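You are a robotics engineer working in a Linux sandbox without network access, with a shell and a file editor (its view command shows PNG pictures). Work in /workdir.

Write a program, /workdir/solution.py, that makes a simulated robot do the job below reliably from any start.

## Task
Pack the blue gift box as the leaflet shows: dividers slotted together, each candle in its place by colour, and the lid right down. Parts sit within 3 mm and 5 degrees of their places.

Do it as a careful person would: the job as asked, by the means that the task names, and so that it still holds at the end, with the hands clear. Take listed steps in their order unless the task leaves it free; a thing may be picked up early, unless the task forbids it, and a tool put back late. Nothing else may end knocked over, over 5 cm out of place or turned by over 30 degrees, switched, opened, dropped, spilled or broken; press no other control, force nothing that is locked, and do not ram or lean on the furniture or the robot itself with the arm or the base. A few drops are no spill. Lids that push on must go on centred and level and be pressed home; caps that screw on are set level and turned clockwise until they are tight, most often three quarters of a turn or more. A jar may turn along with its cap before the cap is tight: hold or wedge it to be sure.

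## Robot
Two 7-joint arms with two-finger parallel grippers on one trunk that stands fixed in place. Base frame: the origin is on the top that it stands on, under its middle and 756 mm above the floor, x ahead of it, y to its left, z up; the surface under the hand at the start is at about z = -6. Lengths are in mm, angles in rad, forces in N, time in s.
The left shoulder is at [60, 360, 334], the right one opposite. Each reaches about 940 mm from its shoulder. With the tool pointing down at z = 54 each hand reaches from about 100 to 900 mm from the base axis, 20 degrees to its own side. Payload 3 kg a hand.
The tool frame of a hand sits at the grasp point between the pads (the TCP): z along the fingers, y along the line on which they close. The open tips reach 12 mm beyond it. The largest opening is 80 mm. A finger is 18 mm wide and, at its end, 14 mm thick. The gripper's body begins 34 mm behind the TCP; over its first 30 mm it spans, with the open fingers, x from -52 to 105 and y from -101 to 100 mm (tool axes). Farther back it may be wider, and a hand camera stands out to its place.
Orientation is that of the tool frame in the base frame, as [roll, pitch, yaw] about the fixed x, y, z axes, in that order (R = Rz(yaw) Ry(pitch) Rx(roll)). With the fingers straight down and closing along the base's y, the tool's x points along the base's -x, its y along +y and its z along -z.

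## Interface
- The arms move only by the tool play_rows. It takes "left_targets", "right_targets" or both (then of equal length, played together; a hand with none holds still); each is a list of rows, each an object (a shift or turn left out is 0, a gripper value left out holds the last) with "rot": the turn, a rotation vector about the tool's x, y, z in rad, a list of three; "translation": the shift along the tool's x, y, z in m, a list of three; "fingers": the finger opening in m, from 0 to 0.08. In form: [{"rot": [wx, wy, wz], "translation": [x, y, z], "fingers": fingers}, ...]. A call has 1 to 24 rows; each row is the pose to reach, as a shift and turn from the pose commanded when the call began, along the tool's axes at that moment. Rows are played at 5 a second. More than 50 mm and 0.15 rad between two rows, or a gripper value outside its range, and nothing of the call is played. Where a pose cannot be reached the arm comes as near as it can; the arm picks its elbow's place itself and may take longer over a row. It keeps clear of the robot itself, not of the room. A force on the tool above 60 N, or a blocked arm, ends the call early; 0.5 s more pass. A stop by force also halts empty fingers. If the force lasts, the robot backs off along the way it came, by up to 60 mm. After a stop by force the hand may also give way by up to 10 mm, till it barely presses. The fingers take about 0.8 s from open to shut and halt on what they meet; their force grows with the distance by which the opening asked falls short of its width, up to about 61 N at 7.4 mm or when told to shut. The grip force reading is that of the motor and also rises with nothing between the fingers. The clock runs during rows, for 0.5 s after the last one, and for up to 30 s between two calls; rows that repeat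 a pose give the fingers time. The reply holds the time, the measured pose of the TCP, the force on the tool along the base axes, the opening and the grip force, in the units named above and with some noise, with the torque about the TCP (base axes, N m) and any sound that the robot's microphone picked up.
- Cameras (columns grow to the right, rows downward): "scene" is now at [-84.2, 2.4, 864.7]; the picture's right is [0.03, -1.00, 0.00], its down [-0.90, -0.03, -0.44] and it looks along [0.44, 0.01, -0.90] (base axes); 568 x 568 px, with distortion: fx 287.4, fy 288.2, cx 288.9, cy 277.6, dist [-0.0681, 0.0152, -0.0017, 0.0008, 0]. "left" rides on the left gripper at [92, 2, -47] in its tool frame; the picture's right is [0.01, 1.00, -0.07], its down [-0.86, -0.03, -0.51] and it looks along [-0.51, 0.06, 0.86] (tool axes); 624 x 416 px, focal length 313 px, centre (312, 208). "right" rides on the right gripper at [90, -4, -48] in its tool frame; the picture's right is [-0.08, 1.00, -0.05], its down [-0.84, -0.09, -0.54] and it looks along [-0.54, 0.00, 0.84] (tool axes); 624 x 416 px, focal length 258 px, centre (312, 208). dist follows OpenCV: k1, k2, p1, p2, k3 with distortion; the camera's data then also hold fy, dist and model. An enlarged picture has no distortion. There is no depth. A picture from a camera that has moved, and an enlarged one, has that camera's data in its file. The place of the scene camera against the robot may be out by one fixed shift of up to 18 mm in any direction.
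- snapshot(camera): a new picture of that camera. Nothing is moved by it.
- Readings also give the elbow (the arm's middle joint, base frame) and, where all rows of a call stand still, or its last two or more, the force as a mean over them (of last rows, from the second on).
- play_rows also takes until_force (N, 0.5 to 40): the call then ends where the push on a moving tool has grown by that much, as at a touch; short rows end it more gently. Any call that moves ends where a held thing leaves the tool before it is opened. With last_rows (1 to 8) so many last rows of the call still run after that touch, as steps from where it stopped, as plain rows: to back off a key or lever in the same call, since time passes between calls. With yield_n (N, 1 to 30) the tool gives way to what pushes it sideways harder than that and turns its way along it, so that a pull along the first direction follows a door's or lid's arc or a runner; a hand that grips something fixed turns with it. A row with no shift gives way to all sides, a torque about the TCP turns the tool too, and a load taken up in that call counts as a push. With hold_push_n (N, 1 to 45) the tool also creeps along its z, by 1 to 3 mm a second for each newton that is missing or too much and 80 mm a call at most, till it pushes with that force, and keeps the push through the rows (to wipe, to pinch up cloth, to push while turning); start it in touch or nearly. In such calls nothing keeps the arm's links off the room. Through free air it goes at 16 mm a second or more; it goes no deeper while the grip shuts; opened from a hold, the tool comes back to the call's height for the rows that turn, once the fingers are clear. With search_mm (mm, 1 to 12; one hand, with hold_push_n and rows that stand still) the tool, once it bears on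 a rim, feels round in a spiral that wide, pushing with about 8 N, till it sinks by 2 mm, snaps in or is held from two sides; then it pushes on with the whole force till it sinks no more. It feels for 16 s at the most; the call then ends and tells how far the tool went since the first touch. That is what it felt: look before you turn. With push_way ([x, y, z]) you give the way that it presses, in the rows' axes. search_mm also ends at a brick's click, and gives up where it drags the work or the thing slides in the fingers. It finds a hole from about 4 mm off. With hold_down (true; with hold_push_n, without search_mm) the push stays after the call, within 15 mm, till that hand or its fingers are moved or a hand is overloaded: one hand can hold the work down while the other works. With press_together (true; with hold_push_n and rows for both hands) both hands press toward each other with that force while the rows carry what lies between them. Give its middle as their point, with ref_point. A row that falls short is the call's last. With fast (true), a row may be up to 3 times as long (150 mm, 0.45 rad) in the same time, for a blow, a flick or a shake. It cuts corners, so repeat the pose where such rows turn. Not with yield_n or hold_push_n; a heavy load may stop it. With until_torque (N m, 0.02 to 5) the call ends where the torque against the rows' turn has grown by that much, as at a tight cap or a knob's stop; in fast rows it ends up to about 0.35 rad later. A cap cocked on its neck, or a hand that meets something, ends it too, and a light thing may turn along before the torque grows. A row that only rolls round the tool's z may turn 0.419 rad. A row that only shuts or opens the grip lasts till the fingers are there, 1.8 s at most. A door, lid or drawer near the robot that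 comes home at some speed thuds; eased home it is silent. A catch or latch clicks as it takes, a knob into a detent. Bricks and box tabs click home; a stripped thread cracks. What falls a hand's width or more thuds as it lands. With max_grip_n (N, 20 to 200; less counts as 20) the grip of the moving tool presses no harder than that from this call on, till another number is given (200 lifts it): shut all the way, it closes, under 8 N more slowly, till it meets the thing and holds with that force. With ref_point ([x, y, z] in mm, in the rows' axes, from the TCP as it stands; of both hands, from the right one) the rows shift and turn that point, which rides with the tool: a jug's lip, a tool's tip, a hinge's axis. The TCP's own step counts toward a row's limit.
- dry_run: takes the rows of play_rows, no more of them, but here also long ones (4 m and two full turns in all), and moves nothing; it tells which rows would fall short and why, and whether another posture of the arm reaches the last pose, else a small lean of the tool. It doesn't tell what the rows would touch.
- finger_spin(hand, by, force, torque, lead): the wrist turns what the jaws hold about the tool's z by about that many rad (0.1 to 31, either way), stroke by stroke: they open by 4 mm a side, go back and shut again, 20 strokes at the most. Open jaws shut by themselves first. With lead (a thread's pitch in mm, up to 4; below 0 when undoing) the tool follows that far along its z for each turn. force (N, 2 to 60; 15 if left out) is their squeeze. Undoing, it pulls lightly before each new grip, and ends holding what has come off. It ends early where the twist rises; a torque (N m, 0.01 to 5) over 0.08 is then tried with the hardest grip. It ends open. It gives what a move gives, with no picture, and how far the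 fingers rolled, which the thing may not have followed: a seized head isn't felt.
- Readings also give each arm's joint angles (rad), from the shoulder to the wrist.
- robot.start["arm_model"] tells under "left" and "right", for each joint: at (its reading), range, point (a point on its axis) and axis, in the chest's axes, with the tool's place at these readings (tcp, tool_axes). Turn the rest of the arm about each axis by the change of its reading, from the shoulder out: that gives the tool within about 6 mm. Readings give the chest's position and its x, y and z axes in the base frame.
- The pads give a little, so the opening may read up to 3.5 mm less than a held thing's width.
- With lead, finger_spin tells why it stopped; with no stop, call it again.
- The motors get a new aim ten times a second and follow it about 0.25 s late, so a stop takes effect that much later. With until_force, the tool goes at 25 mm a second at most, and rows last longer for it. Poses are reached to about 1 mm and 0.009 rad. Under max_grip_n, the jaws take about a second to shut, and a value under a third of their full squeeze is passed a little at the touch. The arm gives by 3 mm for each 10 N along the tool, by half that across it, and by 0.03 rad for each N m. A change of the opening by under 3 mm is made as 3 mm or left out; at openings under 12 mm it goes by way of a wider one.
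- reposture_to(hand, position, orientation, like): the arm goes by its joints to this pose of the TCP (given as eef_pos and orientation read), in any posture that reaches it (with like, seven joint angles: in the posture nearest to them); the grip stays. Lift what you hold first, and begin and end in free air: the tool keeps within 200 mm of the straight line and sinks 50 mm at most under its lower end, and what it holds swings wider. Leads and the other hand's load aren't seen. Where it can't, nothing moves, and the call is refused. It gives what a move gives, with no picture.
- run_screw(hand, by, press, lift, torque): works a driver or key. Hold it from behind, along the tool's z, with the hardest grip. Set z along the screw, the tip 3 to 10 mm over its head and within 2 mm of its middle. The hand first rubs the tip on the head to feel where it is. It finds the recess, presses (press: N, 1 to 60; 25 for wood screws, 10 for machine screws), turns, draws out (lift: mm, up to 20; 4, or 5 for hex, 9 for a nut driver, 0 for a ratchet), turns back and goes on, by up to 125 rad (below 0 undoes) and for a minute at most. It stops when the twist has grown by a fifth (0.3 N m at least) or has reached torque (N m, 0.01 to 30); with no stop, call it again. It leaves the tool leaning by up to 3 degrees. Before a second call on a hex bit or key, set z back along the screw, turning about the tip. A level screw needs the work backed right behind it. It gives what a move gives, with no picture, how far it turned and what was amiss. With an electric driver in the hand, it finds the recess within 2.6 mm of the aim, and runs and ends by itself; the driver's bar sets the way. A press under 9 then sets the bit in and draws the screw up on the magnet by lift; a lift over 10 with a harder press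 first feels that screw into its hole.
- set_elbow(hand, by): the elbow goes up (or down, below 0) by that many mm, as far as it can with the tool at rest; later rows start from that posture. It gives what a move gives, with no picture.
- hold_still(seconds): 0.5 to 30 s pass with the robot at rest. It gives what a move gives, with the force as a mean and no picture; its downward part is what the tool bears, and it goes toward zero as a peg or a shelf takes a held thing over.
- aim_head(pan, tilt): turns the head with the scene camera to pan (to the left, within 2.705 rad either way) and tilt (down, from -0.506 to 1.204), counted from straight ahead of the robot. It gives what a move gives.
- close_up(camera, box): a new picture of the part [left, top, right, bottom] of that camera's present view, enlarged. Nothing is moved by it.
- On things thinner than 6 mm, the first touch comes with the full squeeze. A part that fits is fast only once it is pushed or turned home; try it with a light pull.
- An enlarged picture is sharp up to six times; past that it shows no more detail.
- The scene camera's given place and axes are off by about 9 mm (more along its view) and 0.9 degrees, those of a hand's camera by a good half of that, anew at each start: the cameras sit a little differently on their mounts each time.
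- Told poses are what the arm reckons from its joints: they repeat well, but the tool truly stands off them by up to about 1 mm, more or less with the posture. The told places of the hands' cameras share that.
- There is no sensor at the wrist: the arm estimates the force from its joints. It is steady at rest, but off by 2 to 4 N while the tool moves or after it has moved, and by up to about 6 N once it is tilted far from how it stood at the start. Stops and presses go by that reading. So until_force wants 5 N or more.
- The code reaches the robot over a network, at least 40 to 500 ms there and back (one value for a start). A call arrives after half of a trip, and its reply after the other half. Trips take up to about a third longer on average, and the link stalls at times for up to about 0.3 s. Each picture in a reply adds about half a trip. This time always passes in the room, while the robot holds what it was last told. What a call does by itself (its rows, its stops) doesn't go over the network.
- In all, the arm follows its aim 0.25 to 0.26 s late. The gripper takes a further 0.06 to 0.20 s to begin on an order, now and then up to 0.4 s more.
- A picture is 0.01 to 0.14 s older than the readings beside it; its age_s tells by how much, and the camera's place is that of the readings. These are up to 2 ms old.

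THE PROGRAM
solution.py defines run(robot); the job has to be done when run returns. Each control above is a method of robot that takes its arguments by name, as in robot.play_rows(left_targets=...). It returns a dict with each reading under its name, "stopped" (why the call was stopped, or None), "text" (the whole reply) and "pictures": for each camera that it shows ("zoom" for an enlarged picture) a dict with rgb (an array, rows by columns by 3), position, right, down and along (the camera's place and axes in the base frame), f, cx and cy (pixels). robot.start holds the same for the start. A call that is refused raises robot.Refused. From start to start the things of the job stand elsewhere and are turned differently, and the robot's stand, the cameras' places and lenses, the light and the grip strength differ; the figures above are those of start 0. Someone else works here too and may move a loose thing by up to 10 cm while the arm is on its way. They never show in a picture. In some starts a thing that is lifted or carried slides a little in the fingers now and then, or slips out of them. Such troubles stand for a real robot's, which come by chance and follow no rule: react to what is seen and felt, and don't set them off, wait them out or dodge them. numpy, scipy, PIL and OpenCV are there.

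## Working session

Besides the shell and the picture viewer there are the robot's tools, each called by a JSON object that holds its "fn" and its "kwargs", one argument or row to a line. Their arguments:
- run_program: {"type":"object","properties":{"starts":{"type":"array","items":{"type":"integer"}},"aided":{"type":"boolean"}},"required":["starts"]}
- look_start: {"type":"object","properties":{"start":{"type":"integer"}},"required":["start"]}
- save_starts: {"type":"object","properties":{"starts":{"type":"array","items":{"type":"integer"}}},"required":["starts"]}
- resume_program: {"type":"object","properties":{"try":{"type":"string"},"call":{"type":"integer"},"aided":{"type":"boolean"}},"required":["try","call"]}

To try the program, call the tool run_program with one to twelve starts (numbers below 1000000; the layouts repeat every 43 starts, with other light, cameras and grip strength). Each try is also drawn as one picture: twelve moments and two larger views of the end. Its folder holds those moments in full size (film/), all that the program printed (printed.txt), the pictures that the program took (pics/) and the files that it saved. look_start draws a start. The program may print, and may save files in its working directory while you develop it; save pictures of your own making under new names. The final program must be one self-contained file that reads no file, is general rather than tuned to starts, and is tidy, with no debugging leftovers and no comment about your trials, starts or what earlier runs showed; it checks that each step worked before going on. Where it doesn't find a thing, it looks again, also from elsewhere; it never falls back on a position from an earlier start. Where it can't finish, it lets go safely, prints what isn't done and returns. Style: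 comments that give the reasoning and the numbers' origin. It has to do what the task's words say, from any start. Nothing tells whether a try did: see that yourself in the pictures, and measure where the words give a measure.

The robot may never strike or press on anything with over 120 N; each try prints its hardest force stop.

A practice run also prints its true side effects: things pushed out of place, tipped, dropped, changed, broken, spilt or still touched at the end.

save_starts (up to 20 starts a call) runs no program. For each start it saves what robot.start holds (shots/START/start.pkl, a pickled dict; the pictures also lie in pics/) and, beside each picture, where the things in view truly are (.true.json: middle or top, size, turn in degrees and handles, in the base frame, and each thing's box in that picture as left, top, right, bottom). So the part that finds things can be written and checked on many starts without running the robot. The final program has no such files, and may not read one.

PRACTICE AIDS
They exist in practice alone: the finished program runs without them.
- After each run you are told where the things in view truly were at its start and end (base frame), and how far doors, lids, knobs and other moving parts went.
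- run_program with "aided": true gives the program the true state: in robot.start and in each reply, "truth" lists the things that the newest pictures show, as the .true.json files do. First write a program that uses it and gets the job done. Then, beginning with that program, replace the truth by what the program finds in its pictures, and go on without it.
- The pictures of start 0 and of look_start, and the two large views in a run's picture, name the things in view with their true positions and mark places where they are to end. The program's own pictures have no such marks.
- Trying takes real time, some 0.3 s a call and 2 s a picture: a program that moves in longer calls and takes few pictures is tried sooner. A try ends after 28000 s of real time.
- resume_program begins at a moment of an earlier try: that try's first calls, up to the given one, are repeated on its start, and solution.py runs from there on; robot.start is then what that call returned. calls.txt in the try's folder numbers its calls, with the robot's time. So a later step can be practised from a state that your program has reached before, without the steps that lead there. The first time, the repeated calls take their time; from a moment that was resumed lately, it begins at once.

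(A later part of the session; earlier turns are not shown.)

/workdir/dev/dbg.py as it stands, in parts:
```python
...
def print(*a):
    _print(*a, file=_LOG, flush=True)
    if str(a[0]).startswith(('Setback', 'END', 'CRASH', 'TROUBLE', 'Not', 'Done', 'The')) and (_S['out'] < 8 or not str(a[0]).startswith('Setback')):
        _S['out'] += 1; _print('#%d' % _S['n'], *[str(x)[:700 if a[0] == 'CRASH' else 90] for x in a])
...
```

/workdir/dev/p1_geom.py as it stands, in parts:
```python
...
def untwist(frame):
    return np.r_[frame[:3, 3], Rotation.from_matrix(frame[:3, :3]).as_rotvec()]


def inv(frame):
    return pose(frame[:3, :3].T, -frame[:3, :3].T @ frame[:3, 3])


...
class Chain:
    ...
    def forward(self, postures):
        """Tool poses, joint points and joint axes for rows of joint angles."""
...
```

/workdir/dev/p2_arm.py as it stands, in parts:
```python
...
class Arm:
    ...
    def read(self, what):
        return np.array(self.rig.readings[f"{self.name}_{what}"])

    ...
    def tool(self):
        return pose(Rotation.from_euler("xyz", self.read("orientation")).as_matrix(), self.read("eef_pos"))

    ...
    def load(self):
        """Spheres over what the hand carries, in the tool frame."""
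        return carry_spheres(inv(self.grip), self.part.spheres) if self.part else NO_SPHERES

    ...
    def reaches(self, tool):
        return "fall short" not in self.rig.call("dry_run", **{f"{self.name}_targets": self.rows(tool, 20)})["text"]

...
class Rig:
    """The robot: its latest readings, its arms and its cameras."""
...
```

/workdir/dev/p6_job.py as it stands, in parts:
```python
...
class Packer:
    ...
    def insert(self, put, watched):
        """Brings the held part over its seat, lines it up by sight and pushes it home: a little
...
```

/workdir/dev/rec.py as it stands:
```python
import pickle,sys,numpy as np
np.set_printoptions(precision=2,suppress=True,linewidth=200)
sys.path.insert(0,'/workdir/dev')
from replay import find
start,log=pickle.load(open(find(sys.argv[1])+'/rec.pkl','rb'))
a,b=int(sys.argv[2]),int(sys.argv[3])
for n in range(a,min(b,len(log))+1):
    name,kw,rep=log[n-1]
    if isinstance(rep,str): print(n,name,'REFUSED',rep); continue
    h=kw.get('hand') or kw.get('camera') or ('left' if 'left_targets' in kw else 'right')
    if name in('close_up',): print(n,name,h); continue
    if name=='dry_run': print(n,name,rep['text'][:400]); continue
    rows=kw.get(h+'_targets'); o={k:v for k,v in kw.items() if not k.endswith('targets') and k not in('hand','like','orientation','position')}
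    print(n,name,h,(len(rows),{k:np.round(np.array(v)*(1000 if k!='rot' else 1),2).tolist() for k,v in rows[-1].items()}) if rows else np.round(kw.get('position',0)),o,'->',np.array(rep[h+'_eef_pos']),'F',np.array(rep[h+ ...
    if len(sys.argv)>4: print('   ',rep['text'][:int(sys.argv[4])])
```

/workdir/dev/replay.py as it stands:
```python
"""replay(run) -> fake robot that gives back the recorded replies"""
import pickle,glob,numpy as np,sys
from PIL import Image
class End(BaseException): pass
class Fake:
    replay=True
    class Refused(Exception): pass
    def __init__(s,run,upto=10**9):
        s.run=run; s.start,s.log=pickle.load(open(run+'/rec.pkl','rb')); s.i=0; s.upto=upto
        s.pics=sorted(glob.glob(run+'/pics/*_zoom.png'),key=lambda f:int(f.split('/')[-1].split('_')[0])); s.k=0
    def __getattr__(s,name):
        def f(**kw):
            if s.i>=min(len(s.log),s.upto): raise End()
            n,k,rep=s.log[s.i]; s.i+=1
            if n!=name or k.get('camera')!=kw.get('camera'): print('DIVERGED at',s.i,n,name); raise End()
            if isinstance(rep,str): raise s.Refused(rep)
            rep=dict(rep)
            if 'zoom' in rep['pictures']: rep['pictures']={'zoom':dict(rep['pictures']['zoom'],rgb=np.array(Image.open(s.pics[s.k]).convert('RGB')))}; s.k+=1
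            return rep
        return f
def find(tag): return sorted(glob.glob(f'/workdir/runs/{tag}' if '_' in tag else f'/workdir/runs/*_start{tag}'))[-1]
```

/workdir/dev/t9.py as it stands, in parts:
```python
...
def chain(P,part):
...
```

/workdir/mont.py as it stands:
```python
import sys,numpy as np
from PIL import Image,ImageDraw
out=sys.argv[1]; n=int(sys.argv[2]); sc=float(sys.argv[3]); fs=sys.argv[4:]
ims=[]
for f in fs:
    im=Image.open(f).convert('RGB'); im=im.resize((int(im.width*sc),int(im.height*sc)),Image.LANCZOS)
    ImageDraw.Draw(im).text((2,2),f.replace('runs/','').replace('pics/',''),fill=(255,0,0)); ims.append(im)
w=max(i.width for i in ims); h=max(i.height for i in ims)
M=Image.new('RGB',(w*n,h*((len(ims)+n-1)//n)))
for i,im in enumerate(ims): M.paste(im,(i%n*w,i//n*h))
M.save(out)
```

```bash
cd /workdir && ls runs/024_start14/o3[3-6]*.jpg | tr '\n' ' '; cd runs/024_start14; python3 ../../mont.py ../../m.png 3 0.8 o341.jpg o344.jpg o353.jpg o354.jpg o365.jpg o366.jpg; cd ../..; python3 dev/rec.py 024_start14 344 356 60
```

```text
runs/024_start14/o332.jpg runs/024_start14/o334.jpg runs/024_start14/o336.jpg runs/024_start14/o341.jpg runs/024_start14/o344.jpg runs/024_start14/o353.jpg runs/024_start14/o354.jpg runs/024_start14/o365.jpg runs/024_start14/o366.jpg 344 close_up right
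345 dry_run every row is in reach
346 play_rows right (4, {'translation': [-0.22, -0.54, 14.97], 'rot': [-0.01, 0.0, 0.01]}) {'until_force': 9} -> [ 221.  -340.4   38.5] F [ 1.5 -2.6  2. ] gap 47.8 q [ 0.21  0.24 -0.04  2.85 -0.05  0.9   0.33] None
    time: 571.2
left_eef_pos: [320.1, 520.3, 330.0]
left_orienta
347 play_rows right (7, {'translation': [-0.0, 0.0, 25.0], 'rot': [0.0, 0.0, 0.0]}) {'until_force': 9} -> [ 203.  -344.8   21.5] F [-0.2 -1.6 -0.8] gap 47.8 q [ 0.2   0.3  -0.04  2.88 -0.05  0.81  0.34] None
    time: 573.3
left_eef_pos: [320.1, 520.3, 330.0]
left_orienta
348 play_rows right (2, {'fingers': 0.0}) {'max_grip_n': 40} -> [ 203.1 -344.8   21.5] F [-0.8 -1.3  0.2] gap 38.0 q [ 0.2   0.3  -0.04  2.88 -0.05  0.81  0.33] None
    time: 575.1
left_eef_pos: [320.1, 520.3, 330.0]
left_orienta
349 play_rows right (13, {'translation': [67.49, -24.82, -63.76], 'rot': [0.0, 0.0, 0.0]}) {} -> [ 202.3 -344.8  118. ] F [ 1.  -1.  -1.5] gap 37.8 q [ 0.2  -0.14 -0.04  2.96 -0.05  1.17  0.33] None
    time: 578.4
left_eef_pos: [320.1, 520.3, 330.0]
left_orienta
350 reposture_to right [360. -19. 153.] {} -> [360.1 -18.8 153. ] F [-0.3 -2.2 -3.8] gap 37.6 q [0.04 0.36 0.37 2.65 1.94 1.42 0.09] None
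    time: 583.9
left_eef_pos: [320.0, 520.4, 330.0]
left_orienta
351 play_rows left (2, {'fingers': 54.31}) {} -> [320.1 520.4 329.9] F [ 2.7 -3.1  1.6] gap 54.0 q [-0.56 -0.79  0.01  2.77  0.    1.17 -2.76] None
    time: 585.4
left_eef_pos: [320.1, 520.4, 329.9]
left_orienta
352 reposture_to left [360.  72. 233.] {} -> [359.6  72.2 233.2] F [ 0.8 -2.7  0.3] gap 54.0 q [ 0.45 -0.33  0.2   2.79  1.44  0.67 -0.54] None
    time: 589.3
left_eef_pos: [359.6, 72.2, 233.2]
left_orientat
353 close_up left
354 close_up right
355 play_rows left (2, {'fingers': 54.31}) {} -> [359.8  72.4 233.4] F [ 0.7 -2.7  0.4] gap 54.0 q [ 0.44 -0.33  0.2   2.79  1.44  0.67 -0.54] None
    time: 594.3
left_eef_pos: [359.8, 72.4, 233.4]
left_orientat
356 play_rows left (1, {'translation': [0.0, 0.0, 0.0], 'rot': [-0.0, -0.0, -0.0]}) {} -> [359.8  72.4 233.4] F [ 0.6 -2.7  0.4] gap 54.0 q [ 0.44 -0.33  0.2   2.79  1.44  0.67 -0.54] None
    time: 595.2
left_eef_pos: [359.8, 72.4, 233.4]
left_orientat
```

View /workdir/m.png

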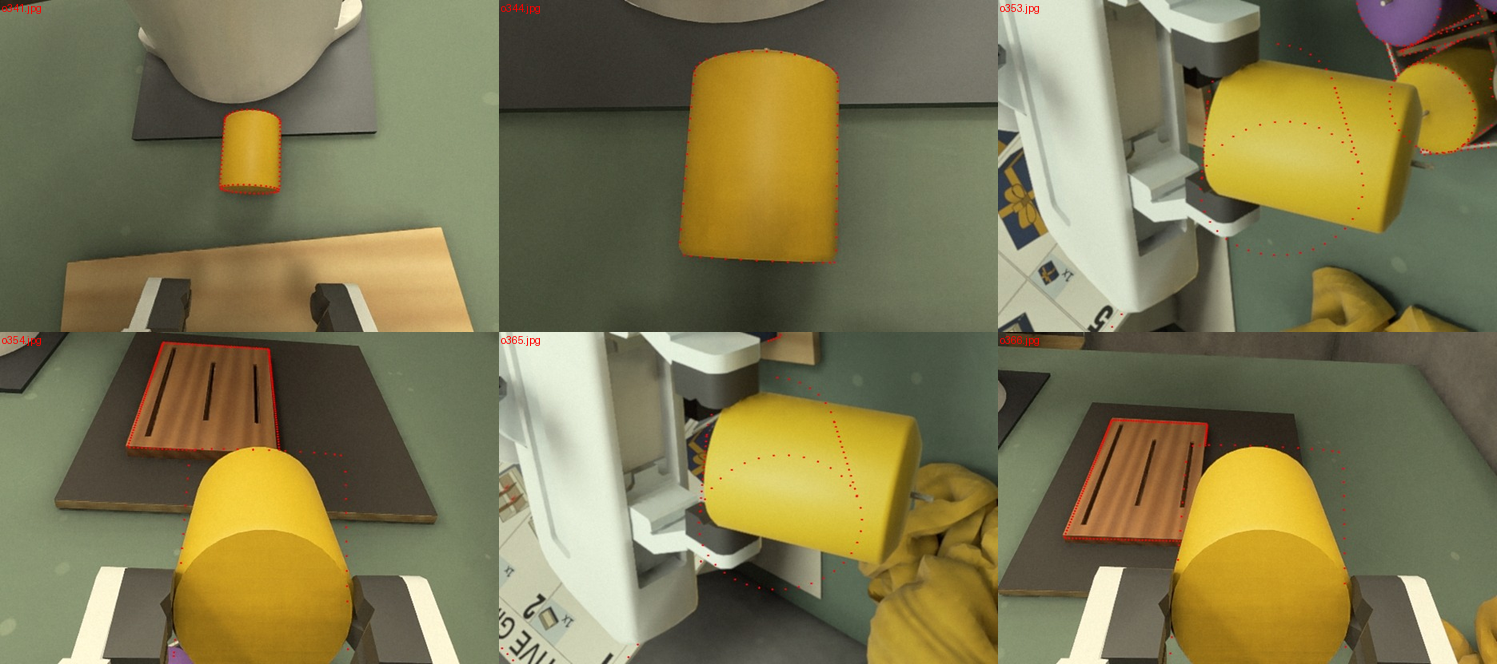

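```bash
cd /workdir && cat > dev/t15.py <<'E'
import sys,pickle,numpy as np
sys.path.insert(0,'/workdir')
import os
src=''.join(open('/workdir/dev/'+f).read() for f in ['p1_geom.py','p2_arm.py','p3_sight.py','p4_parts.py','p5_bench.py','p6_job.py'])
exec(src)
np.set_printoptions(precision=3,suppress=True,linewidth=200)
start,log=pickle.load(open('/workdir/runs/024_start14/rec.pkl','rb'))
class R: pass
r=R(); r.start=start
rig=Rig(r)
for n in (347,348,349,350,352,354):
    name,kw,rep=log[n-1]
    rig.readings.update(rep)
    a=rig.arms['right']
    fk=a.chain.forward(a.read('joint angles'))[0][0]
    print(n,name,kw.get('orientation'),a.read('orientation'),untwist(inv(fk)@a.tool))
    print(a.tool[:3,:3])
E
python3 dev/t15.py; grep -n "marks" runs/024_start14/log.txt
```

```text
347 play_rows None [-2.775 -0.78   2.868] [-0.54  -0.294  0.038 -0.     0.    -0.   ]
[[-0.684  0.01  -0.729]
 [ 0.192  0.967 -0.168]
 [ 0.703 -0.255 -0.664]]
348 play_rows None [-2.775 -0.78   2.859] [ 0.095 -0.014  0.092 -0.     0.     0.001]
[[-0.683  0.018 -0.73 ]
 [ 0.198  0.967 -0.161]
 [ 0.703 -0.255 -0.664]]
349 play_rows None [-2.775 -0.78   2.859] [-0.44  -0.087  0.013 -0.001 -0.     0.   ]
[[-0.683  0.018 -0.73 ]
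 [ 0.198  0.967 -0.161]
 [ 0.703 -0.255 -0.664]]
350 reposture_to [-0.2507757470188461, -1.5484511579256808, -1.3199328141685194] [-0.345 -1.55  -1.223] [ 0.321  0.621 -0.066  0.001  0.001 -0.   ]
[[ 0.007  1.    -0.003]
 [-0.02   0.003  1.   ]
 [ 1.    -0.007  0.02 ]]
352 reposture_to [-2.3491649415119498, -0.005464311192003857, -3.1362436560202087] [-0.326 -1.551 -1.243] [ 0.557  0.659 -0.173  0.     0.001 -0.001]
[[ 0.006  1.    -0.002]
 [-0.019  0.002  1.   ]
 [ 1.    -0.006  0.019]]
354 close_up None [-0.326 -1.551 -1.243] [ 0.557  0.659 -0.173  0.     0.001 -0.001]
[[ 0.006  1.    -0.002]
 [-0.019  0.002  1.   ]
 [ 1.    -0.006  0.019]]
84:marks 0.009097442437726859 0.045
```

```bash
cd /workdir/runs/024_start14; python3 ../../mont.py ../../m.png 3 0.8 o096.jpg o097.jpg o099.jpg o100.jpg o213.jpg o214.jpg; cd ..; for s in 6 16; do grep -B4 -A3 "Setback" 024_start$s/log.txt | grep -v "^miss\|^marks" | cut -c1-230; done; grep -B3 "Setback" 024_start13/log.txt | grep -v "^miss\|^marks" | cut -c1-200; head -8 024_start5/log.txt | cut -c1-250
```

```text
#114 t226 sight left short divider@[293. 361.  23.] False -> 0.76 ERR[-0.3 -0.9  1.3] tilt 0
#123 t242 measure_held  -> short divider box [300.8  18.1  -5.2   0.    0.   31.2] grip [  2.1  -0.4  41.    0.1 -36.4   0.1] sup (0.88,0.97,0.89,None) gap 1.7 right ERR[-0.7  0.3  4.3] tilt 8
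#126 t246 measure_held  -> short divider box [301.   18.   -5.5   0.    0.   31.2] grip [  2.1  -0.2  40.8   0.1 -36.3   0. ] sup (0.84,0.96,0.87,None) gap 1.7 right ERR[-0.8 -0.1  3.9] tilt 6
#129 t255 lower  -> 14.2 F[-1.2  2.5  0.1]
Setback: the short divider caught on an edge.
#137 t268 measure_held  -> short divider box [300.9  17.   -5.5   0.    0.   31.5] grip [ -0.4  -0.4  42.4   0.3 -41.    0. ] sup (0.84,0.94,0.93,0.89) gap 1.7 right ERR[-0.4 -0.4  0.8] tilt 5
#140 t272 measure_held  -> short divider box [301.3  17.1  -5.4   0.    0.   31.6] grip [ -0.4  -0.2  42.3   0.3 -41.1  -0. ] sup (0.91,0.93,0.86,0.77) gap 1.7 right ERR[-0.6 -0.4  0.8] tilt 0
#150 t292 lower  -> 0.5 F[-3.3  2.5 12.1]
--
#247 t476 miss  -> 0.12 ERR[-0.5 -0.  -0.1] tilt 0 sup (0.90,0.85)
#247 t476 fetch  -> cream candle@[ 218. -327.   29.] right d3.2 c2.7(46 deg) w38 / right d3.2 c1.9(46 deg) w38
#253 t492 sight right cream candle@[ 218. -327.   29.] True -> 0.90 ERR[-0.3 -0.1 -0.8] tilt 0
#256 t497 sight right cream candle@[ 219. -327.   29.] False -> inf ERR[-45.3  63.9  -0.8] tilt 0
Setback: the cream candle isn't where it was.
#266 t520 overview [ 218.7 -327.1   28.5] -> None
#266 t520 find cream candle@[ 219. -327.   29.] -> None
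#274 t535 locate  -> 3 views cream candle@[ 264. -391.   29.] 0.83 z-axis [0.01 0.   1.  ] ERR[-0.1 -0.4 -0.3] tilt 0
#87 t142 fetch  -> short divider@[373. 367.  30.] left d1.9 c2.6(11 deg) w2 / left d1.9 c1.0(11 deg) w2
#91 t154 sight left short divider@[373. 367.  30.] True -> 1.77 ERR[-0.5  0.9  1.7] tilt 0
#94 t157 sight left short divider@[372. 369.  30.] False -> 1.66 ERR[0.  2.  1.7] tilt 0
#103 t169 measure_held  !! it doesn't show how the short divider sits in the fingers
Setback: it doesn't show how the short divider sits in the fingers.
#109 t181 measure_held  -> short divider box [373.   94.3   0.7   0.    0.   -6.7] grip [-33.   -0.6  24.4  -0.1 -10.6  -0. ] sup (0.94,0.86,None,0.46) gap 1.5 right ERR[0.3 0.2 0.3] tilt 0
#112 t188 measure_held  -> short divider box [373.1  94.3   0.6   0.    0.   -6.7] grip [-33.2  -0.6  24.2  -0.1 -11.5  -0. ] sup (0.93,0.85,None,0.57) gap 1.5 right ERR[-0.1  1.2  0.2] tilt 1
#116 t200 lower  -> -0.1 F[-0.2 -0.5  5. ]
#184 REFUSED reposture_to it found no way there; nothing moved {'position': [240.71, -361.35, 97.11], 'like': [-2.14, 1.07, 1.46, 2.93, -0.94, 1.32, -2.1]}
#186 REFUSED reposture_to it found no way there; nothing moved {'position': [240.71, -361.35, 97.11], 'like': [-2.14, 1.07, 1.46, 2.93, -0.94, 1.32, -2.1]}
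#188 t285 sight right purple candle@[ 196. -336.   19.] True -> 13.11 ERR[-2.2  0.9 -0.7] tilt 0
Setback: the right arm can't reach the purple candle that way.
--
#328 REFUSED reposture_to it found no way there; nothing moved {'position': [273.0, -406.84, 128.66], 'like': [-2.21, 1.05, 1.7, 2.9, -0.98, 1.4, -2.34]}
#330 REFUSED reposture_to it found no way there; nothing moved {'position': [268.96, -412.71, 123.95], 'like': [-2.29, 1.05, 1.7, 2.94, -1.02, 1.36, -2.37]}
#332 t505 sight right yellow candle@[ 241. -405.   29.] True -> 2.23 ERR[-1.5  0.6 -0.7] tilt 0
Setback: the right arm can't reach the yellow candle that way.
--
#387 REFUSED reposture_to it found no way there; nothing moved {'position': [270.07, -402.59, 125.34], 'like': [0.93, -1.05, -1.41, 2.95, -1.06, 1.4, 0.55]}
#389 REFUSED reposture_to it found no way there; nothing moved {'position': [269.21, -403.86, 124.31], 'like': [0.93, -1.06, -1.42, 2.95, -1.07, 1.41, 0.63]}
#391 t548 sight right yellow candle@[ 241. -404.   29.] True -> 0.68 ERR[-0.2 -0.5 -0.6] tilt 0
Setback: the right arm can't reach the yellow candle that way.
--
#477 REFUSED reposture_to it found no way there; nothing moved {'position': [266.34, -418.36, 125.44], 'like': [0.77, -1.28, -1.51, 2.94, -1.11, 1.49, 0.94]}
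#479 REFUSED reposture_to it found no way there; nothing moved {'position': [265.39, -418.83, 124.09], 'like': [0.77, -1.29, -1.52, 2.94, -1.12, 1.5, 1.02]}
#481 t604 sight right yellow candle@[ 241. -404.   29.] True -> 0.57 ERR[-0.2 -0.8 -0.7] tilt 0
Setback: the right arm can't reach the yellow candle that way.
--
#514 REFUSED reposture_to it found no way there; nothing moved {'position': [252.63, -418.38, 114.45], 'like': [-2.26, 0.96, 1.67, 2.93, -0.98, 1.37, -2.39]}
#516 REFUSED reposture_to it found no way there; nothing moved {'position': [268.99, -412.37, 124.19], 'like': [-2.3, 1.04, 1.7, 2.94, -1.01, 1.35, -2.37]}
#518 t645 sight right yellow candle@[ 241. -404.   30.] True -> 2.84 ERR[-2.1  0.5 -0.4] tilt 0
Setback: the right arm can't reach the yellow candle that way.
#10 t16 search  -> box@[350. -92.  11.] 0.65; rack@[ 268. -276.   10.] 0.66; lid@[ 384. -339.   58.] 0.81; leaflet@[ 580. -414.  148.] 0.99; long divider@[ 0.  0. 15.] 0.00; short divider@[ 0.  0. 15.] 0.00; short divider@[ 0.  0. 15.] 0.00; purple c
#24 t42 calibrate left !! the left camera didn't see enough of the box
Setback: the left camera didn't see enough of the box.
#32 t48 search  -> box@[354. -92.  17.] 0.82; rack@[349. 242.  16.] 0.97; lid@[ 384. -339.   59.] 0.81; leaflet@[ 588. -417.  133.] 0.98; long divider@[-0.  0. 16.] 0.00; short divider@[ 0.  0. 16.] 0.00; short divider@[ 0.  0. 16.] 0.00; purple cand
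#46 t72 calibrate left -> [-2.8  4.2  4.   0.3  0.1 -0.5] scene [ 4.2 -3.5 14.1 -0.  -0.2 -0. ] scale 1.0359 box [355.2 -92.3  -0.6   0.    0.  -43.8]
#60 t95 calibrate right -> [-2.4  3.9  6.2  0.2  0.1 -0. ] scene [ 2.1 -4.4 12.4 -0.  -0.1  0.3] scale 1.0368 box [355.4 -92.5   0.5   0.    0.  -44.2]
#69 t100 search  -> box@[355. -92.  18.] 0.82; rack@[350. 243.  17.] 0.98; lid@[ 406. -352.   23.] 0.81; leaflet@[ 586. -417.  139.] 0.99; long divider@[ 0.  0. 16.] 0.00; short divider@[ 0.  0. 16.] 0.00; short divider@[ 0.  0. 16.] 0.00; purple can
#70 t100 read_leaflet scene -> (yellow,purple,cream,cream,purple,yellow)
```

View /workdir/m.png

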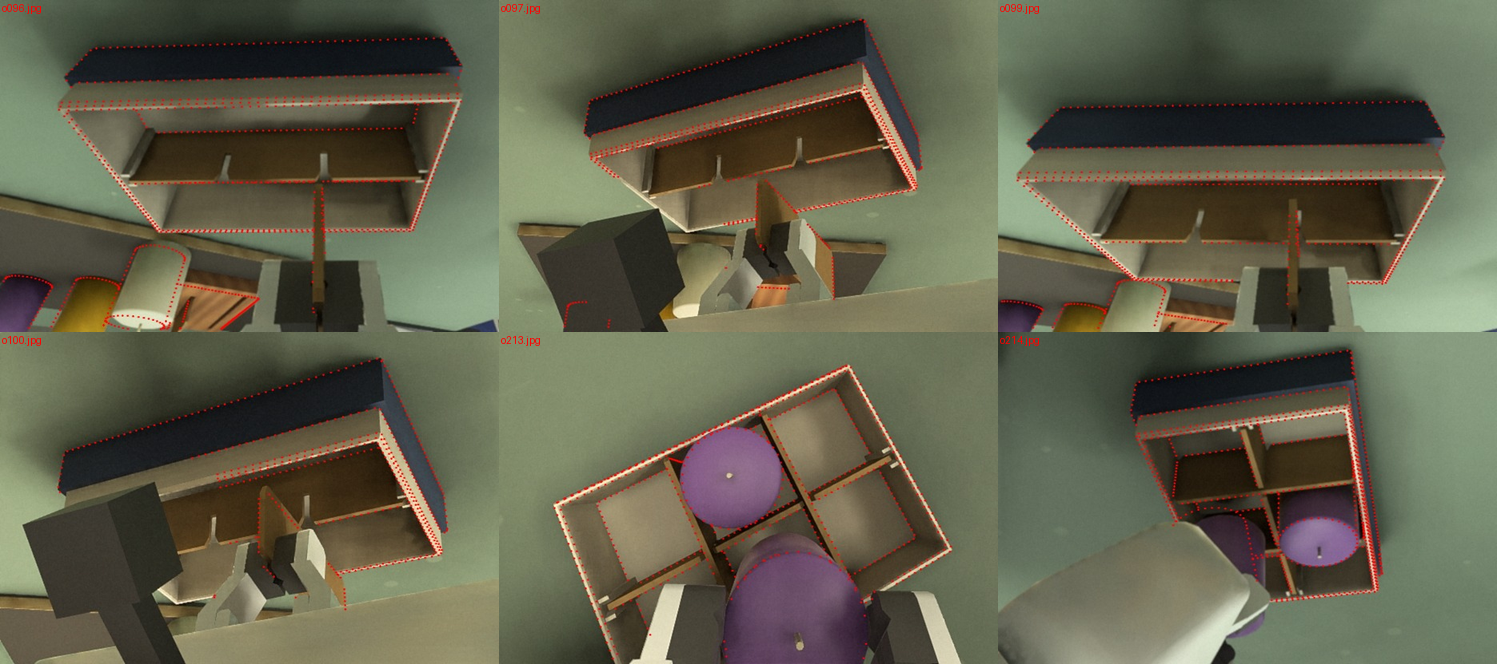

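```bash
cd /workdir && cat > dev/t16.py <<'E'
import sys,pickle,glob,numpy as np
src=''.join(open('/workdir/dev/'+f).read() for f in ['p1_geom.py','p2_arm.py','p3_sight.py','p4_parts.py','p5_bench.py','p6_job.py'])
exec(src)
np.set_printoptions(precision=2,suppress=True,linewidth=200)
for d in sorted(glob.glob('/workdir/runs/02[0-9]_*/rec.pkl')):
    start,log=pickle.load(open(d,'rb'))
    for n,(name,kw,rep) in enumerate(log,1):
        if name=='dry_run' and 'fall short' in rep['text']:
            print(d[14:26],n,rep['text'][:330].replace('\n',' '))
E
python3 dev/t16.py; grep -n "fetch  -> yellow\|fetch  -> purple" runs/024_start13/log.txt | cut -c1-200
```

```text
024_start13/ 189 right hand would fall short: row 3, 4 (row 3: the arm would meet the robot's body; short by 16.0 mm and 0.0 rad; another posture of the arm reaches the last pose)
024_start13/ 333 right hand would fall short: row 3, 4 (row 3: the arm would meet the robot's body; short by 17.0 mm and 0.0 rad; another posture of the arm reaches the last pose)
024_start13/ 392 right hand would fall short: row 3, 4 (row 3: the arm would meet the robot's body; short by 18.0 mm and 0.0 rad; another posture of the arm reaches the last pose)
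024_start13/ 482 right hand would fall short: row 2, 3, 4 (row 2: the arm would meet the robot's body; short by 8.0 mm and 0.0 rad; another posture of the arm reaches the last pose)
024_start13/ 519 right hand would fall short: row 3, 4 (row 3: the arm would meet the robot's body; short by 19.0 mm and 0.0 rad; another posture of the arm reaches the last pose)
33:#146 t222 fetch  -> purple candle@[415. 147.  29.] left d0.0 c0.6(0 deg) w39 / left d0.0 c1.5(0 deg) w39
41:#174 t264 fetch  -> purple candle@[ 196. -336.   19.] right d2.5 c6.7(36 deg) w39 / NONE
51:#199 t302 fetch  -> purple candle@[ 202. -343.   29.] right d3.2 c3.7(46 deg) w39 / right d3.2 c1.7(46 deg) w39
59:#229 t351 fetch  -> yellow candle@[514. 358.  29.] left d0.0 c0.6(0 deg) w39 / left d0.0 c1.8(0 deg) w39
83:#316 t484 fetch  -> yellow candle@[ 241. -405.   29.] right d1.6 c6.6(23 deg) w39 / right d1.6 c1.6(23 deg) w39
94:#342 t518 fetch  -> yellow candle@[ 241. -404.   29.] right d1.6 c7.3(22 deg) w39 / right d1.6 c2.4(23 deg) w39
132:#400 t565 fetch  -> yellow candle@[ 241. -404.   29.] right d1.6 c8.0(23 deg) w39 / right d1.6 c2.4(23 deg) w39
196:#489 t621 fetch  -> yellow candle@[ 241. -404.   30.] right d1.6 c8.4(23 deg) w39 / right d1.6 c1.9(23 deg) w39
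217:#528 t660 fetch  -> yellow candle@[ 241. -404.   30.] right d1.6 c8.6(23 deg) w39 / right d1.6 c1.8(23 deg) w39
```

```bash
cd /workdir && sed -n '41,52p;83,100p;217,235p' runs/024_start13/log.txt | cut -c1-220; python3 dev/rec.py 024_start13 316 334 0 | grep -v "^ *$" | cut -c1-250; python3 dev/rec.py 024_start13 529 548 0 | grep -v "^ *$" | cut -c1-250
```

```text
#174 t264 fetch  -> purple candle@[ 196. -336.   19.] right d2.5 c6.7(36 deg) w39 / NONE
#178 REFUSED reposture_to it found no way there; nothing moved {'position': [240.71, -361.35, 97.11], 'like': [-2.14, 1.07, 1.46, 2.93, -0.94, 1.32, -2.1]}
#180 REFUSED reposture_to it found no way there; nothing moved {'position': [240.71, -361.35, 97.11], 'like': [-2.14, 1.07, 1.46, 2.93, -0.94, 1.32, -2.1]}
#182 REFUSED reposture_to it found no way there; nothing moved {'position': [240.71, -361.35, 97.11], 'like': [-2.14, 1.07, 1.46, 2.93, -0.94, 1.32, -2.1]}
#184 REFUSED reposture_to it found no way there; nothing moved {'position': [240.71, -361.35, 97.11], 'like': [-2.14, 1.07, 1.46, 2.93, -0.94, 1.32, -2.1]}
#186 REFUSED reposture_to it found no way there; nothing moved {'position': [240.71, -361.35, 97.11], 'like': [-2.14, 1.07, 1.46, 2.93, -0.94, 1.32, -2.1]}
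#188 t285 sight right purple candle@[ 196. -336.   19.] True -> 13.11 ERR[-2.2  0.9 -0.7] tilt 0
Setback: the right arm can't reach the purple candle that way.
#199 t302 locate  -> 3 views purple candle@[ 202. -343.   29.] 0.77 z-axis [-0.    0.01  1.  ] ERR[-0.1 -0.3 -0.8] tilt 0
marks 0.3359306528735682 0.045
#199 t302 fetch  -> purple candle@[ 202. -343.   29.] right d3.2 c3.7(46 deg) w39 / right d3.2 c1.7(46 deg) w39
#203 t313 sight right purple candle@[ 202. -343.   29.] True -> 0.84 ERR[ 0.4 -0.3 -0.8] tilt 0
#316 t484 fetch  -> yellow candle@[ 241. -405.   29.] right d1.6 c6.6(23 deg) w39 / right d1.6 c1.6(23 deg) w39
#321 REFUSED reposture_to it found no way there; nothing moved {'position': [268.96, -412.71, 123.95], 'like': [-2.29, 1.05, 1.7, 2.94, -1.02, 1.36, -2.37]}
#323 REFUSED reposture_to it found no way there; nothing moved {'position': [268.96, -412.71, 123.95], 'like': [-2.29, 1.05, 1.7, 2.94, -1.02, 1.36, -2.37]}
#325 REFUSED reposture_to it found no way there; nothing moved {'position': [268.96, -412.71, 123.95], 'like': [-2.29, 1.05, 1.7, 2.94, -1.02, 1.36, -2.37]}
#327 REFUSED reposture_to it found no way there; nothing moved {'position': [268.96, -412.71, 123.95], 'like': [-2.29, 1.05, 1.7, 2.94, -1.02, 1.36, -2.37]}
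#328 REFUSED reposture_to it found no way there; nothing moved {'position': [273.0, -406.84, 128.66], 'like': [-2.21, 1.05, 1.7, 2.9, -0.98, 1.4, -2.34]}
#330 REFUSED reposture_to it found no way there; nothing moved {'position': [268.96, -412.71, 123.95], 'like': [-2.29, 1.05, 1.7, 2.94, -1.02, 1.36, -2.37]}
#332 t505 sight right yellow candle@[ 241. -405.   29.] True -> 2.23 ERR[-1.5  0.6 -0.7] tilt 0
Setback: the right arm can't reach the yellow candle that way.
#342 t518 locate  -> 3 views yellow candle@[ 241. -404.   29.] 0.81 z-axis [-0.01  0.    1.  ] ERR[-0.1  0.  -0.6] tilt 0
marks 0.4170491871594006 0.045
#342 t518 fetch  -> yellow candle@[ 241. -404.   29.] right d1.6 c7.3(22 deg) w39 / right d1.6 c2.4(23 deg) w39
#345 REFUSED reposture_to it found no way there; nothing moved {'position': [269.21, -403.86, 124.31], 'like': [0.93, -1.06, -1.42, 2.95, -1.07, 1.41, 0.63]}
#347 REFUSED reposture_to it found no way there; nothing moved {'position': [269.21, -403.86, 124.31], 'like': [0.93, -1.06, -1.42, 2.95, -1.07, 1.41, 0.63]}
#349 REFUSED reposture_to it found no way there; nothing moved {'position': [269.21, -403.86, 124.31], 'like': [0.93, -1.06, -1.42, 2.95, -1.07, 1.41, 0.63]}
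#350 REFUSED reposture_to it found no way there; nothing moved {'position': [274.77, -394.5, 131.23], 'like': [0.96, -1.03, -1.37, 2.95, -1.05, 1.39, 0.09]}
#352 REFUSED reposture_to it found no way there; nothing moved {'position': [269.21, -403.86, 124.31], 'like': [0.93, -1.06, -1.42, 2.95, -1.07, 1.41, 0.63]}
#353 REFUSED reposture_to it found no way there; nothing moved {'position': [273.27, -397.29, 129.3], 'like': [0.95, -1.04, -1.38, 2.95, -1.05, 1.39, 0.24]}
#528 t660 fetch  -> yellow candle@[ 241. -404.   30.] right d1.6 c8.6(23 deg) w39 / right d1.6 c1.8(23 deg) w39
#534 t678 sight right yellow candle@[ 241. -404.   30.] True -> 1.12 ERR[-0.6 -0.7 -0.3] tilt 0
#537 t681 sight right yellow candle@[ 240. -405.   30.] False -> 0.78 ERR[-0.5 -0.5 -0.3] tilt 0
#549 t699 measure_held  -> yellow candle box [343.1  52.8  -4.9   0.   -0.  -24.9] grip [-19.1  -0.3  46.2   0.1 -22.    0.1] sup (0.90,0.91,0.79,0.87) gap 39.0 left ERR[ 0.2 -0.3 -1. ] tilt 0
#552 t702 measure_held  -> yellow candle box [343.2  52.7  -5.    0.   -0.  -24.9] grip [-19.   -0.3  45.9   0.1 -22.    0.1] sup (0.87,0.90,0.78,0.89) gap 39.0 left ERR[ 0.2 -0.9 -0.5] tilt 1
#556 t710 lower  -> -0.1 F[ 0.5 -1.6  3.9]
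miss yellow candle [ 0.1 -0.2 -0.5] 0.1
#561 t715 miss  -> 0.07 ERR[ 0.5 -1.1 -0.6] tilt 0 sup (0.79,0.91)
miss yellow candle [ 0.3  0.1 -0.3] 0.9
#569 t734 miss  -> 0.19 ERR[ 1.3 -1.  -0.6] tilt 0 sup (0.75,0.74,0.88)
miss purple candle [-0.5  0.3 -0.5] 0.1
#569 t734 miss  -> 0.20 ERR[ 0.5 -0.6 -0.4] tilt 0 sup (0.59,0.67,0.77)
miss cream candle [ 0.1 -0.1 -0.8] 0.2
#569 t734 miss  -> 0.06 ERR[ 0.1  0.1 -0.6] tilt 0 sup (0.93,0.91,0.85)
miss cream candle [-0.1 -1.3 -0.9] 0.3
#569 t734 miss  -> 0.43 ERR[ 1.1 -0.3 -1. ] tilt 0 sup (0.90,0.93,0.92)
miss purple candle [-0.   0.5 -0.4] 0.1
#569 t734 miss  -> 0.17 ERR[ 1.2 -0.3 -0.4] tilt 0 sup (0.65,0.81,0.57)
miss yellow candle [-0.4 -0.1 -0.5] 0.2
316 close_up right
317 reposture_to left [422. 329. 228.] {} -> [422.  329.2 227.9] F [ 3.1 -1.  -1.2] gap 80.1 q [ 0.02 -0.3  -0.12  2.69  0.53  0.99 -2.25] None
318 play_rows right (2, {'fingers': 55.39}) {} -> [540.7  -2.2 257.8] F [-0.9 -0.1  1.6] gap 55.4 q [ 0.55  0.35  0.01  1.77  0.28  1.25 -2.36] None
319 reposture_to right [ 289. -136.  171.] {} -> [ 290.  -136.1  170.7] F [2.  1.2 1. ] gap 55.4 q [-0.23  0.59  0.8   2.17  0.09  1.78 -1.78] None
320 reposture_to right [ 277. -235.  267.] {} -> [ 277.1 -235.6  267. ] F [-0.2  2.5 -1.3] gap 55.4 q [-1.07  1.05  1.73  2.41 -0.43  2.04 -1.87] None
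321 reposture_to REFUSED it found no way there; nothing moved
322 reposture_to right [ 294. -341.  178.] {} -> [ 294.2 -341.3  177.9] F [0.3 3.  1.7] gap 55.4 q [-1.68  1.05  1.71  2.67 -0.73  1.71 -2.11] None
323 reposture_to REFUSED it found no way there; nothing moved
324 reposture_to right [ 284. -384.  146.] {} -> [ 284.8 -383.2  146.6] F [2.3 1.  1.7] gap 55.4 q [-1.98  1.06  1.7   2.8  -0.87  1.53 -2.24] None
325 reposture_to REFUSED it found no way there; nothing moved
326 reposture_to right [ 277. -400.  134.] {} -> [ 277.3 -399.6  134. ] F [3.5 1.8 1.7] gap 55.4 q [-2.13  1.06  1.7   2.87 -0.95  1.45 -2.29] None
327 reposture_to REFUSED it found no way there; nothing moved
328 reposture_to REFUSED it found no way there; nothing moved
329 play_rows right (1, {'translation': [0.5, 7.24, 6.13], 'rot': [0.03, 0.04, 0.01]}) {} -> [ 273.9 -406.9  128.4] F [-0.3  0.9  1.5] gap 55.4 q [-2.23  0.93  1.74  2.91 -0.91  1.31 -2.39] None
330 reposture_to REFUSED it found no way there; nothing moved
331 play_rows right (1, {'translation': [-0.19, 6.56, 5.47], 'rot': [0.03, 0.04, 0.0]}) {} -> [ 269.3 -412.8  124.3] F [2.5 0.5 2.3] gap 55.4 q [-2.35  0.82  1.81  2.96 -0.86  1.17 -2.49] None
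332 close_up right
333 dry_run right hand would fall short: row 3, 4 (row 3: the arm would meet the robot's body; short by 17.0 mm and 0.0 rad; another posture of the arm reaches the last pose)
334 reposture_to right [ 178. -534.  145.] {} -> [ 178.5 -534.5  144.9] F [1.3 2.5 2.5] gap 55.4 q [-2.05 -0.04  1.41  2.74 -0.35  1.36 -2.73] None
529 reposture_to left [422. 329. 228.] {} -> [422.3 328.6 227.7] F [ 1.  -2.3  0.4] gap 80.1 q [ 0.02 -0.3  -0.12  2.69  0.53  0.99 -2.24] None
530 play_rows right (2, {'fingers': 55.39}) {} -> [ 254.5 -302.2  177.7] F [-2.3 -0.1 -0.8] gap 55.1 q [ 0.87 -0.33 -0.09  2.94 -0.59  1.35 -0.34] None
531 reposture_to right [ 553. -278.  326.] {} -> [ 553.  -277.4  325.7] F [ 0.   1.1 -0.6] gap 55.1 q [ 0.9  -0.15 -0.73  2.21 -0.02  1.09 -0.49] None
532 reposture_to right [ 504. -337.  239.] {} -> [ 503.4 -336.6  239.4] F [ 1.5  1.  -0.1] gap 55.1 q [ 1.3   0.24 -1.31  2.19  0.26  1.36 -0.52] None
533 reposture_to right [ 266. -418.  125.] {} -> [ 265.9 -417.7  124.5] F [ 0.9 -0.2  0.9] gap 55.1 q [ 1.73  1.01 -1.74  2.95  1.04  1.37 -0.59] None
534 close_up right
535 dry_run every row is in reach
536 play_rows right (9, {'translation': [0.33, -0.23, 35.14], 'rot': [0.01, -0.0, -0.02]}) {'until_force': 9} -> [ 253.6 -411.2   91.7] F [ 2.1 -1.5  2.5] gap 55.1 q [ 1.71  0.96 -1.59  2.98  1.15  1.28 -0.62] None
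537 close_up right
538 dry_run every row is in reach
539 play_rows right (4, {'translation': [-0.05, 0.05, 14.98], 'rot': [-0.01, 0.0, 0.02]}) {'until_force': 9} -> [ 249.1 -408.9   78.3] F [ 1.5 -0.8  3. ] gap 55.1 q [ 1.68  0.94 -1.53  2.98  1.21  1.24 -0.62] None
540 play_rows right (7, {'translation': [-0.0, 0.0, 25.0], 'rot': [0.0, 0.0, 0.0]}) {'until_force': 9} -> [ 240.3 -404.7   55. ] F [2.  0.1 2.5] gap 55.1 q [ 1.63  0.91 -1.4   2.99  1.3   1.18 -0.65] None
541 play_rows right (2, {'fingers': 0.0}) {'max_grip_n': 40} -> [ 240.3 -404.7   55. ] F [ 1.7 -0.1  2.5] gap 39.0 q [ 1.63  0.91 -1.4   2.99  1.3   1.18 -0.65] None
542 play_rows right (11, {'translation': [32.33, -0.37, -77.4], 'rot': [0.0, 0.0, 0.0]}) {} -> [ 240.1 -403.9  139.3] F [ 1.5 -0.2  0.7] gap 39.0 q [ 1.9   1.12 -1.84  3.03  1.02  1.48 -0.56] None
543 reposture_to right [ 305. -211.  121.] {} -> [ 304.7 -210.   121.4] F [ 2.8 -0.7  2.2] gap 39.0 q [ 1.46  0.47 -1.21  2.56  0.87  1.55 -0.32] None
544 reposture_to right [ 317. -181.  136.] {} -> [ 316.9 -181.2  136.1] F [ 1.6 -1.9  0.4] gap 39.0 q [ 1.4   0.4  -1.12  2.5   0.85  1.56 -0.3 ] None
545 reposture_to right [304. -68. 224.] {} -> [303.4 -67.4 223.6] F [ 0.9 -1.4 -1.4] gap 39.0 q [ 1.16  0.1  -0.54  2.29  0.52  1.55  0.01] None
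546 reposture_to right [311.  94. 140.] {} -> [310.5  94.  139.9] F [ 2.2 -1.   0.4] gap 39.0 q [ 1.09  0.36 -0.1   2.07  0.31  1.06  0.44] None
547 play_rows right (8, {'translation': [-11.96, 0.11, 28.12], 'rot': [0.0, 0.0, 0.0]}) {'until_force': 9} -> [311.1  94.  109.7] F [1.4 0.6 1.2] gap 39.0 q [ 1.08  0.42 -0.09  2.07  0.33  1.    0.42] None
548 close_up right
```

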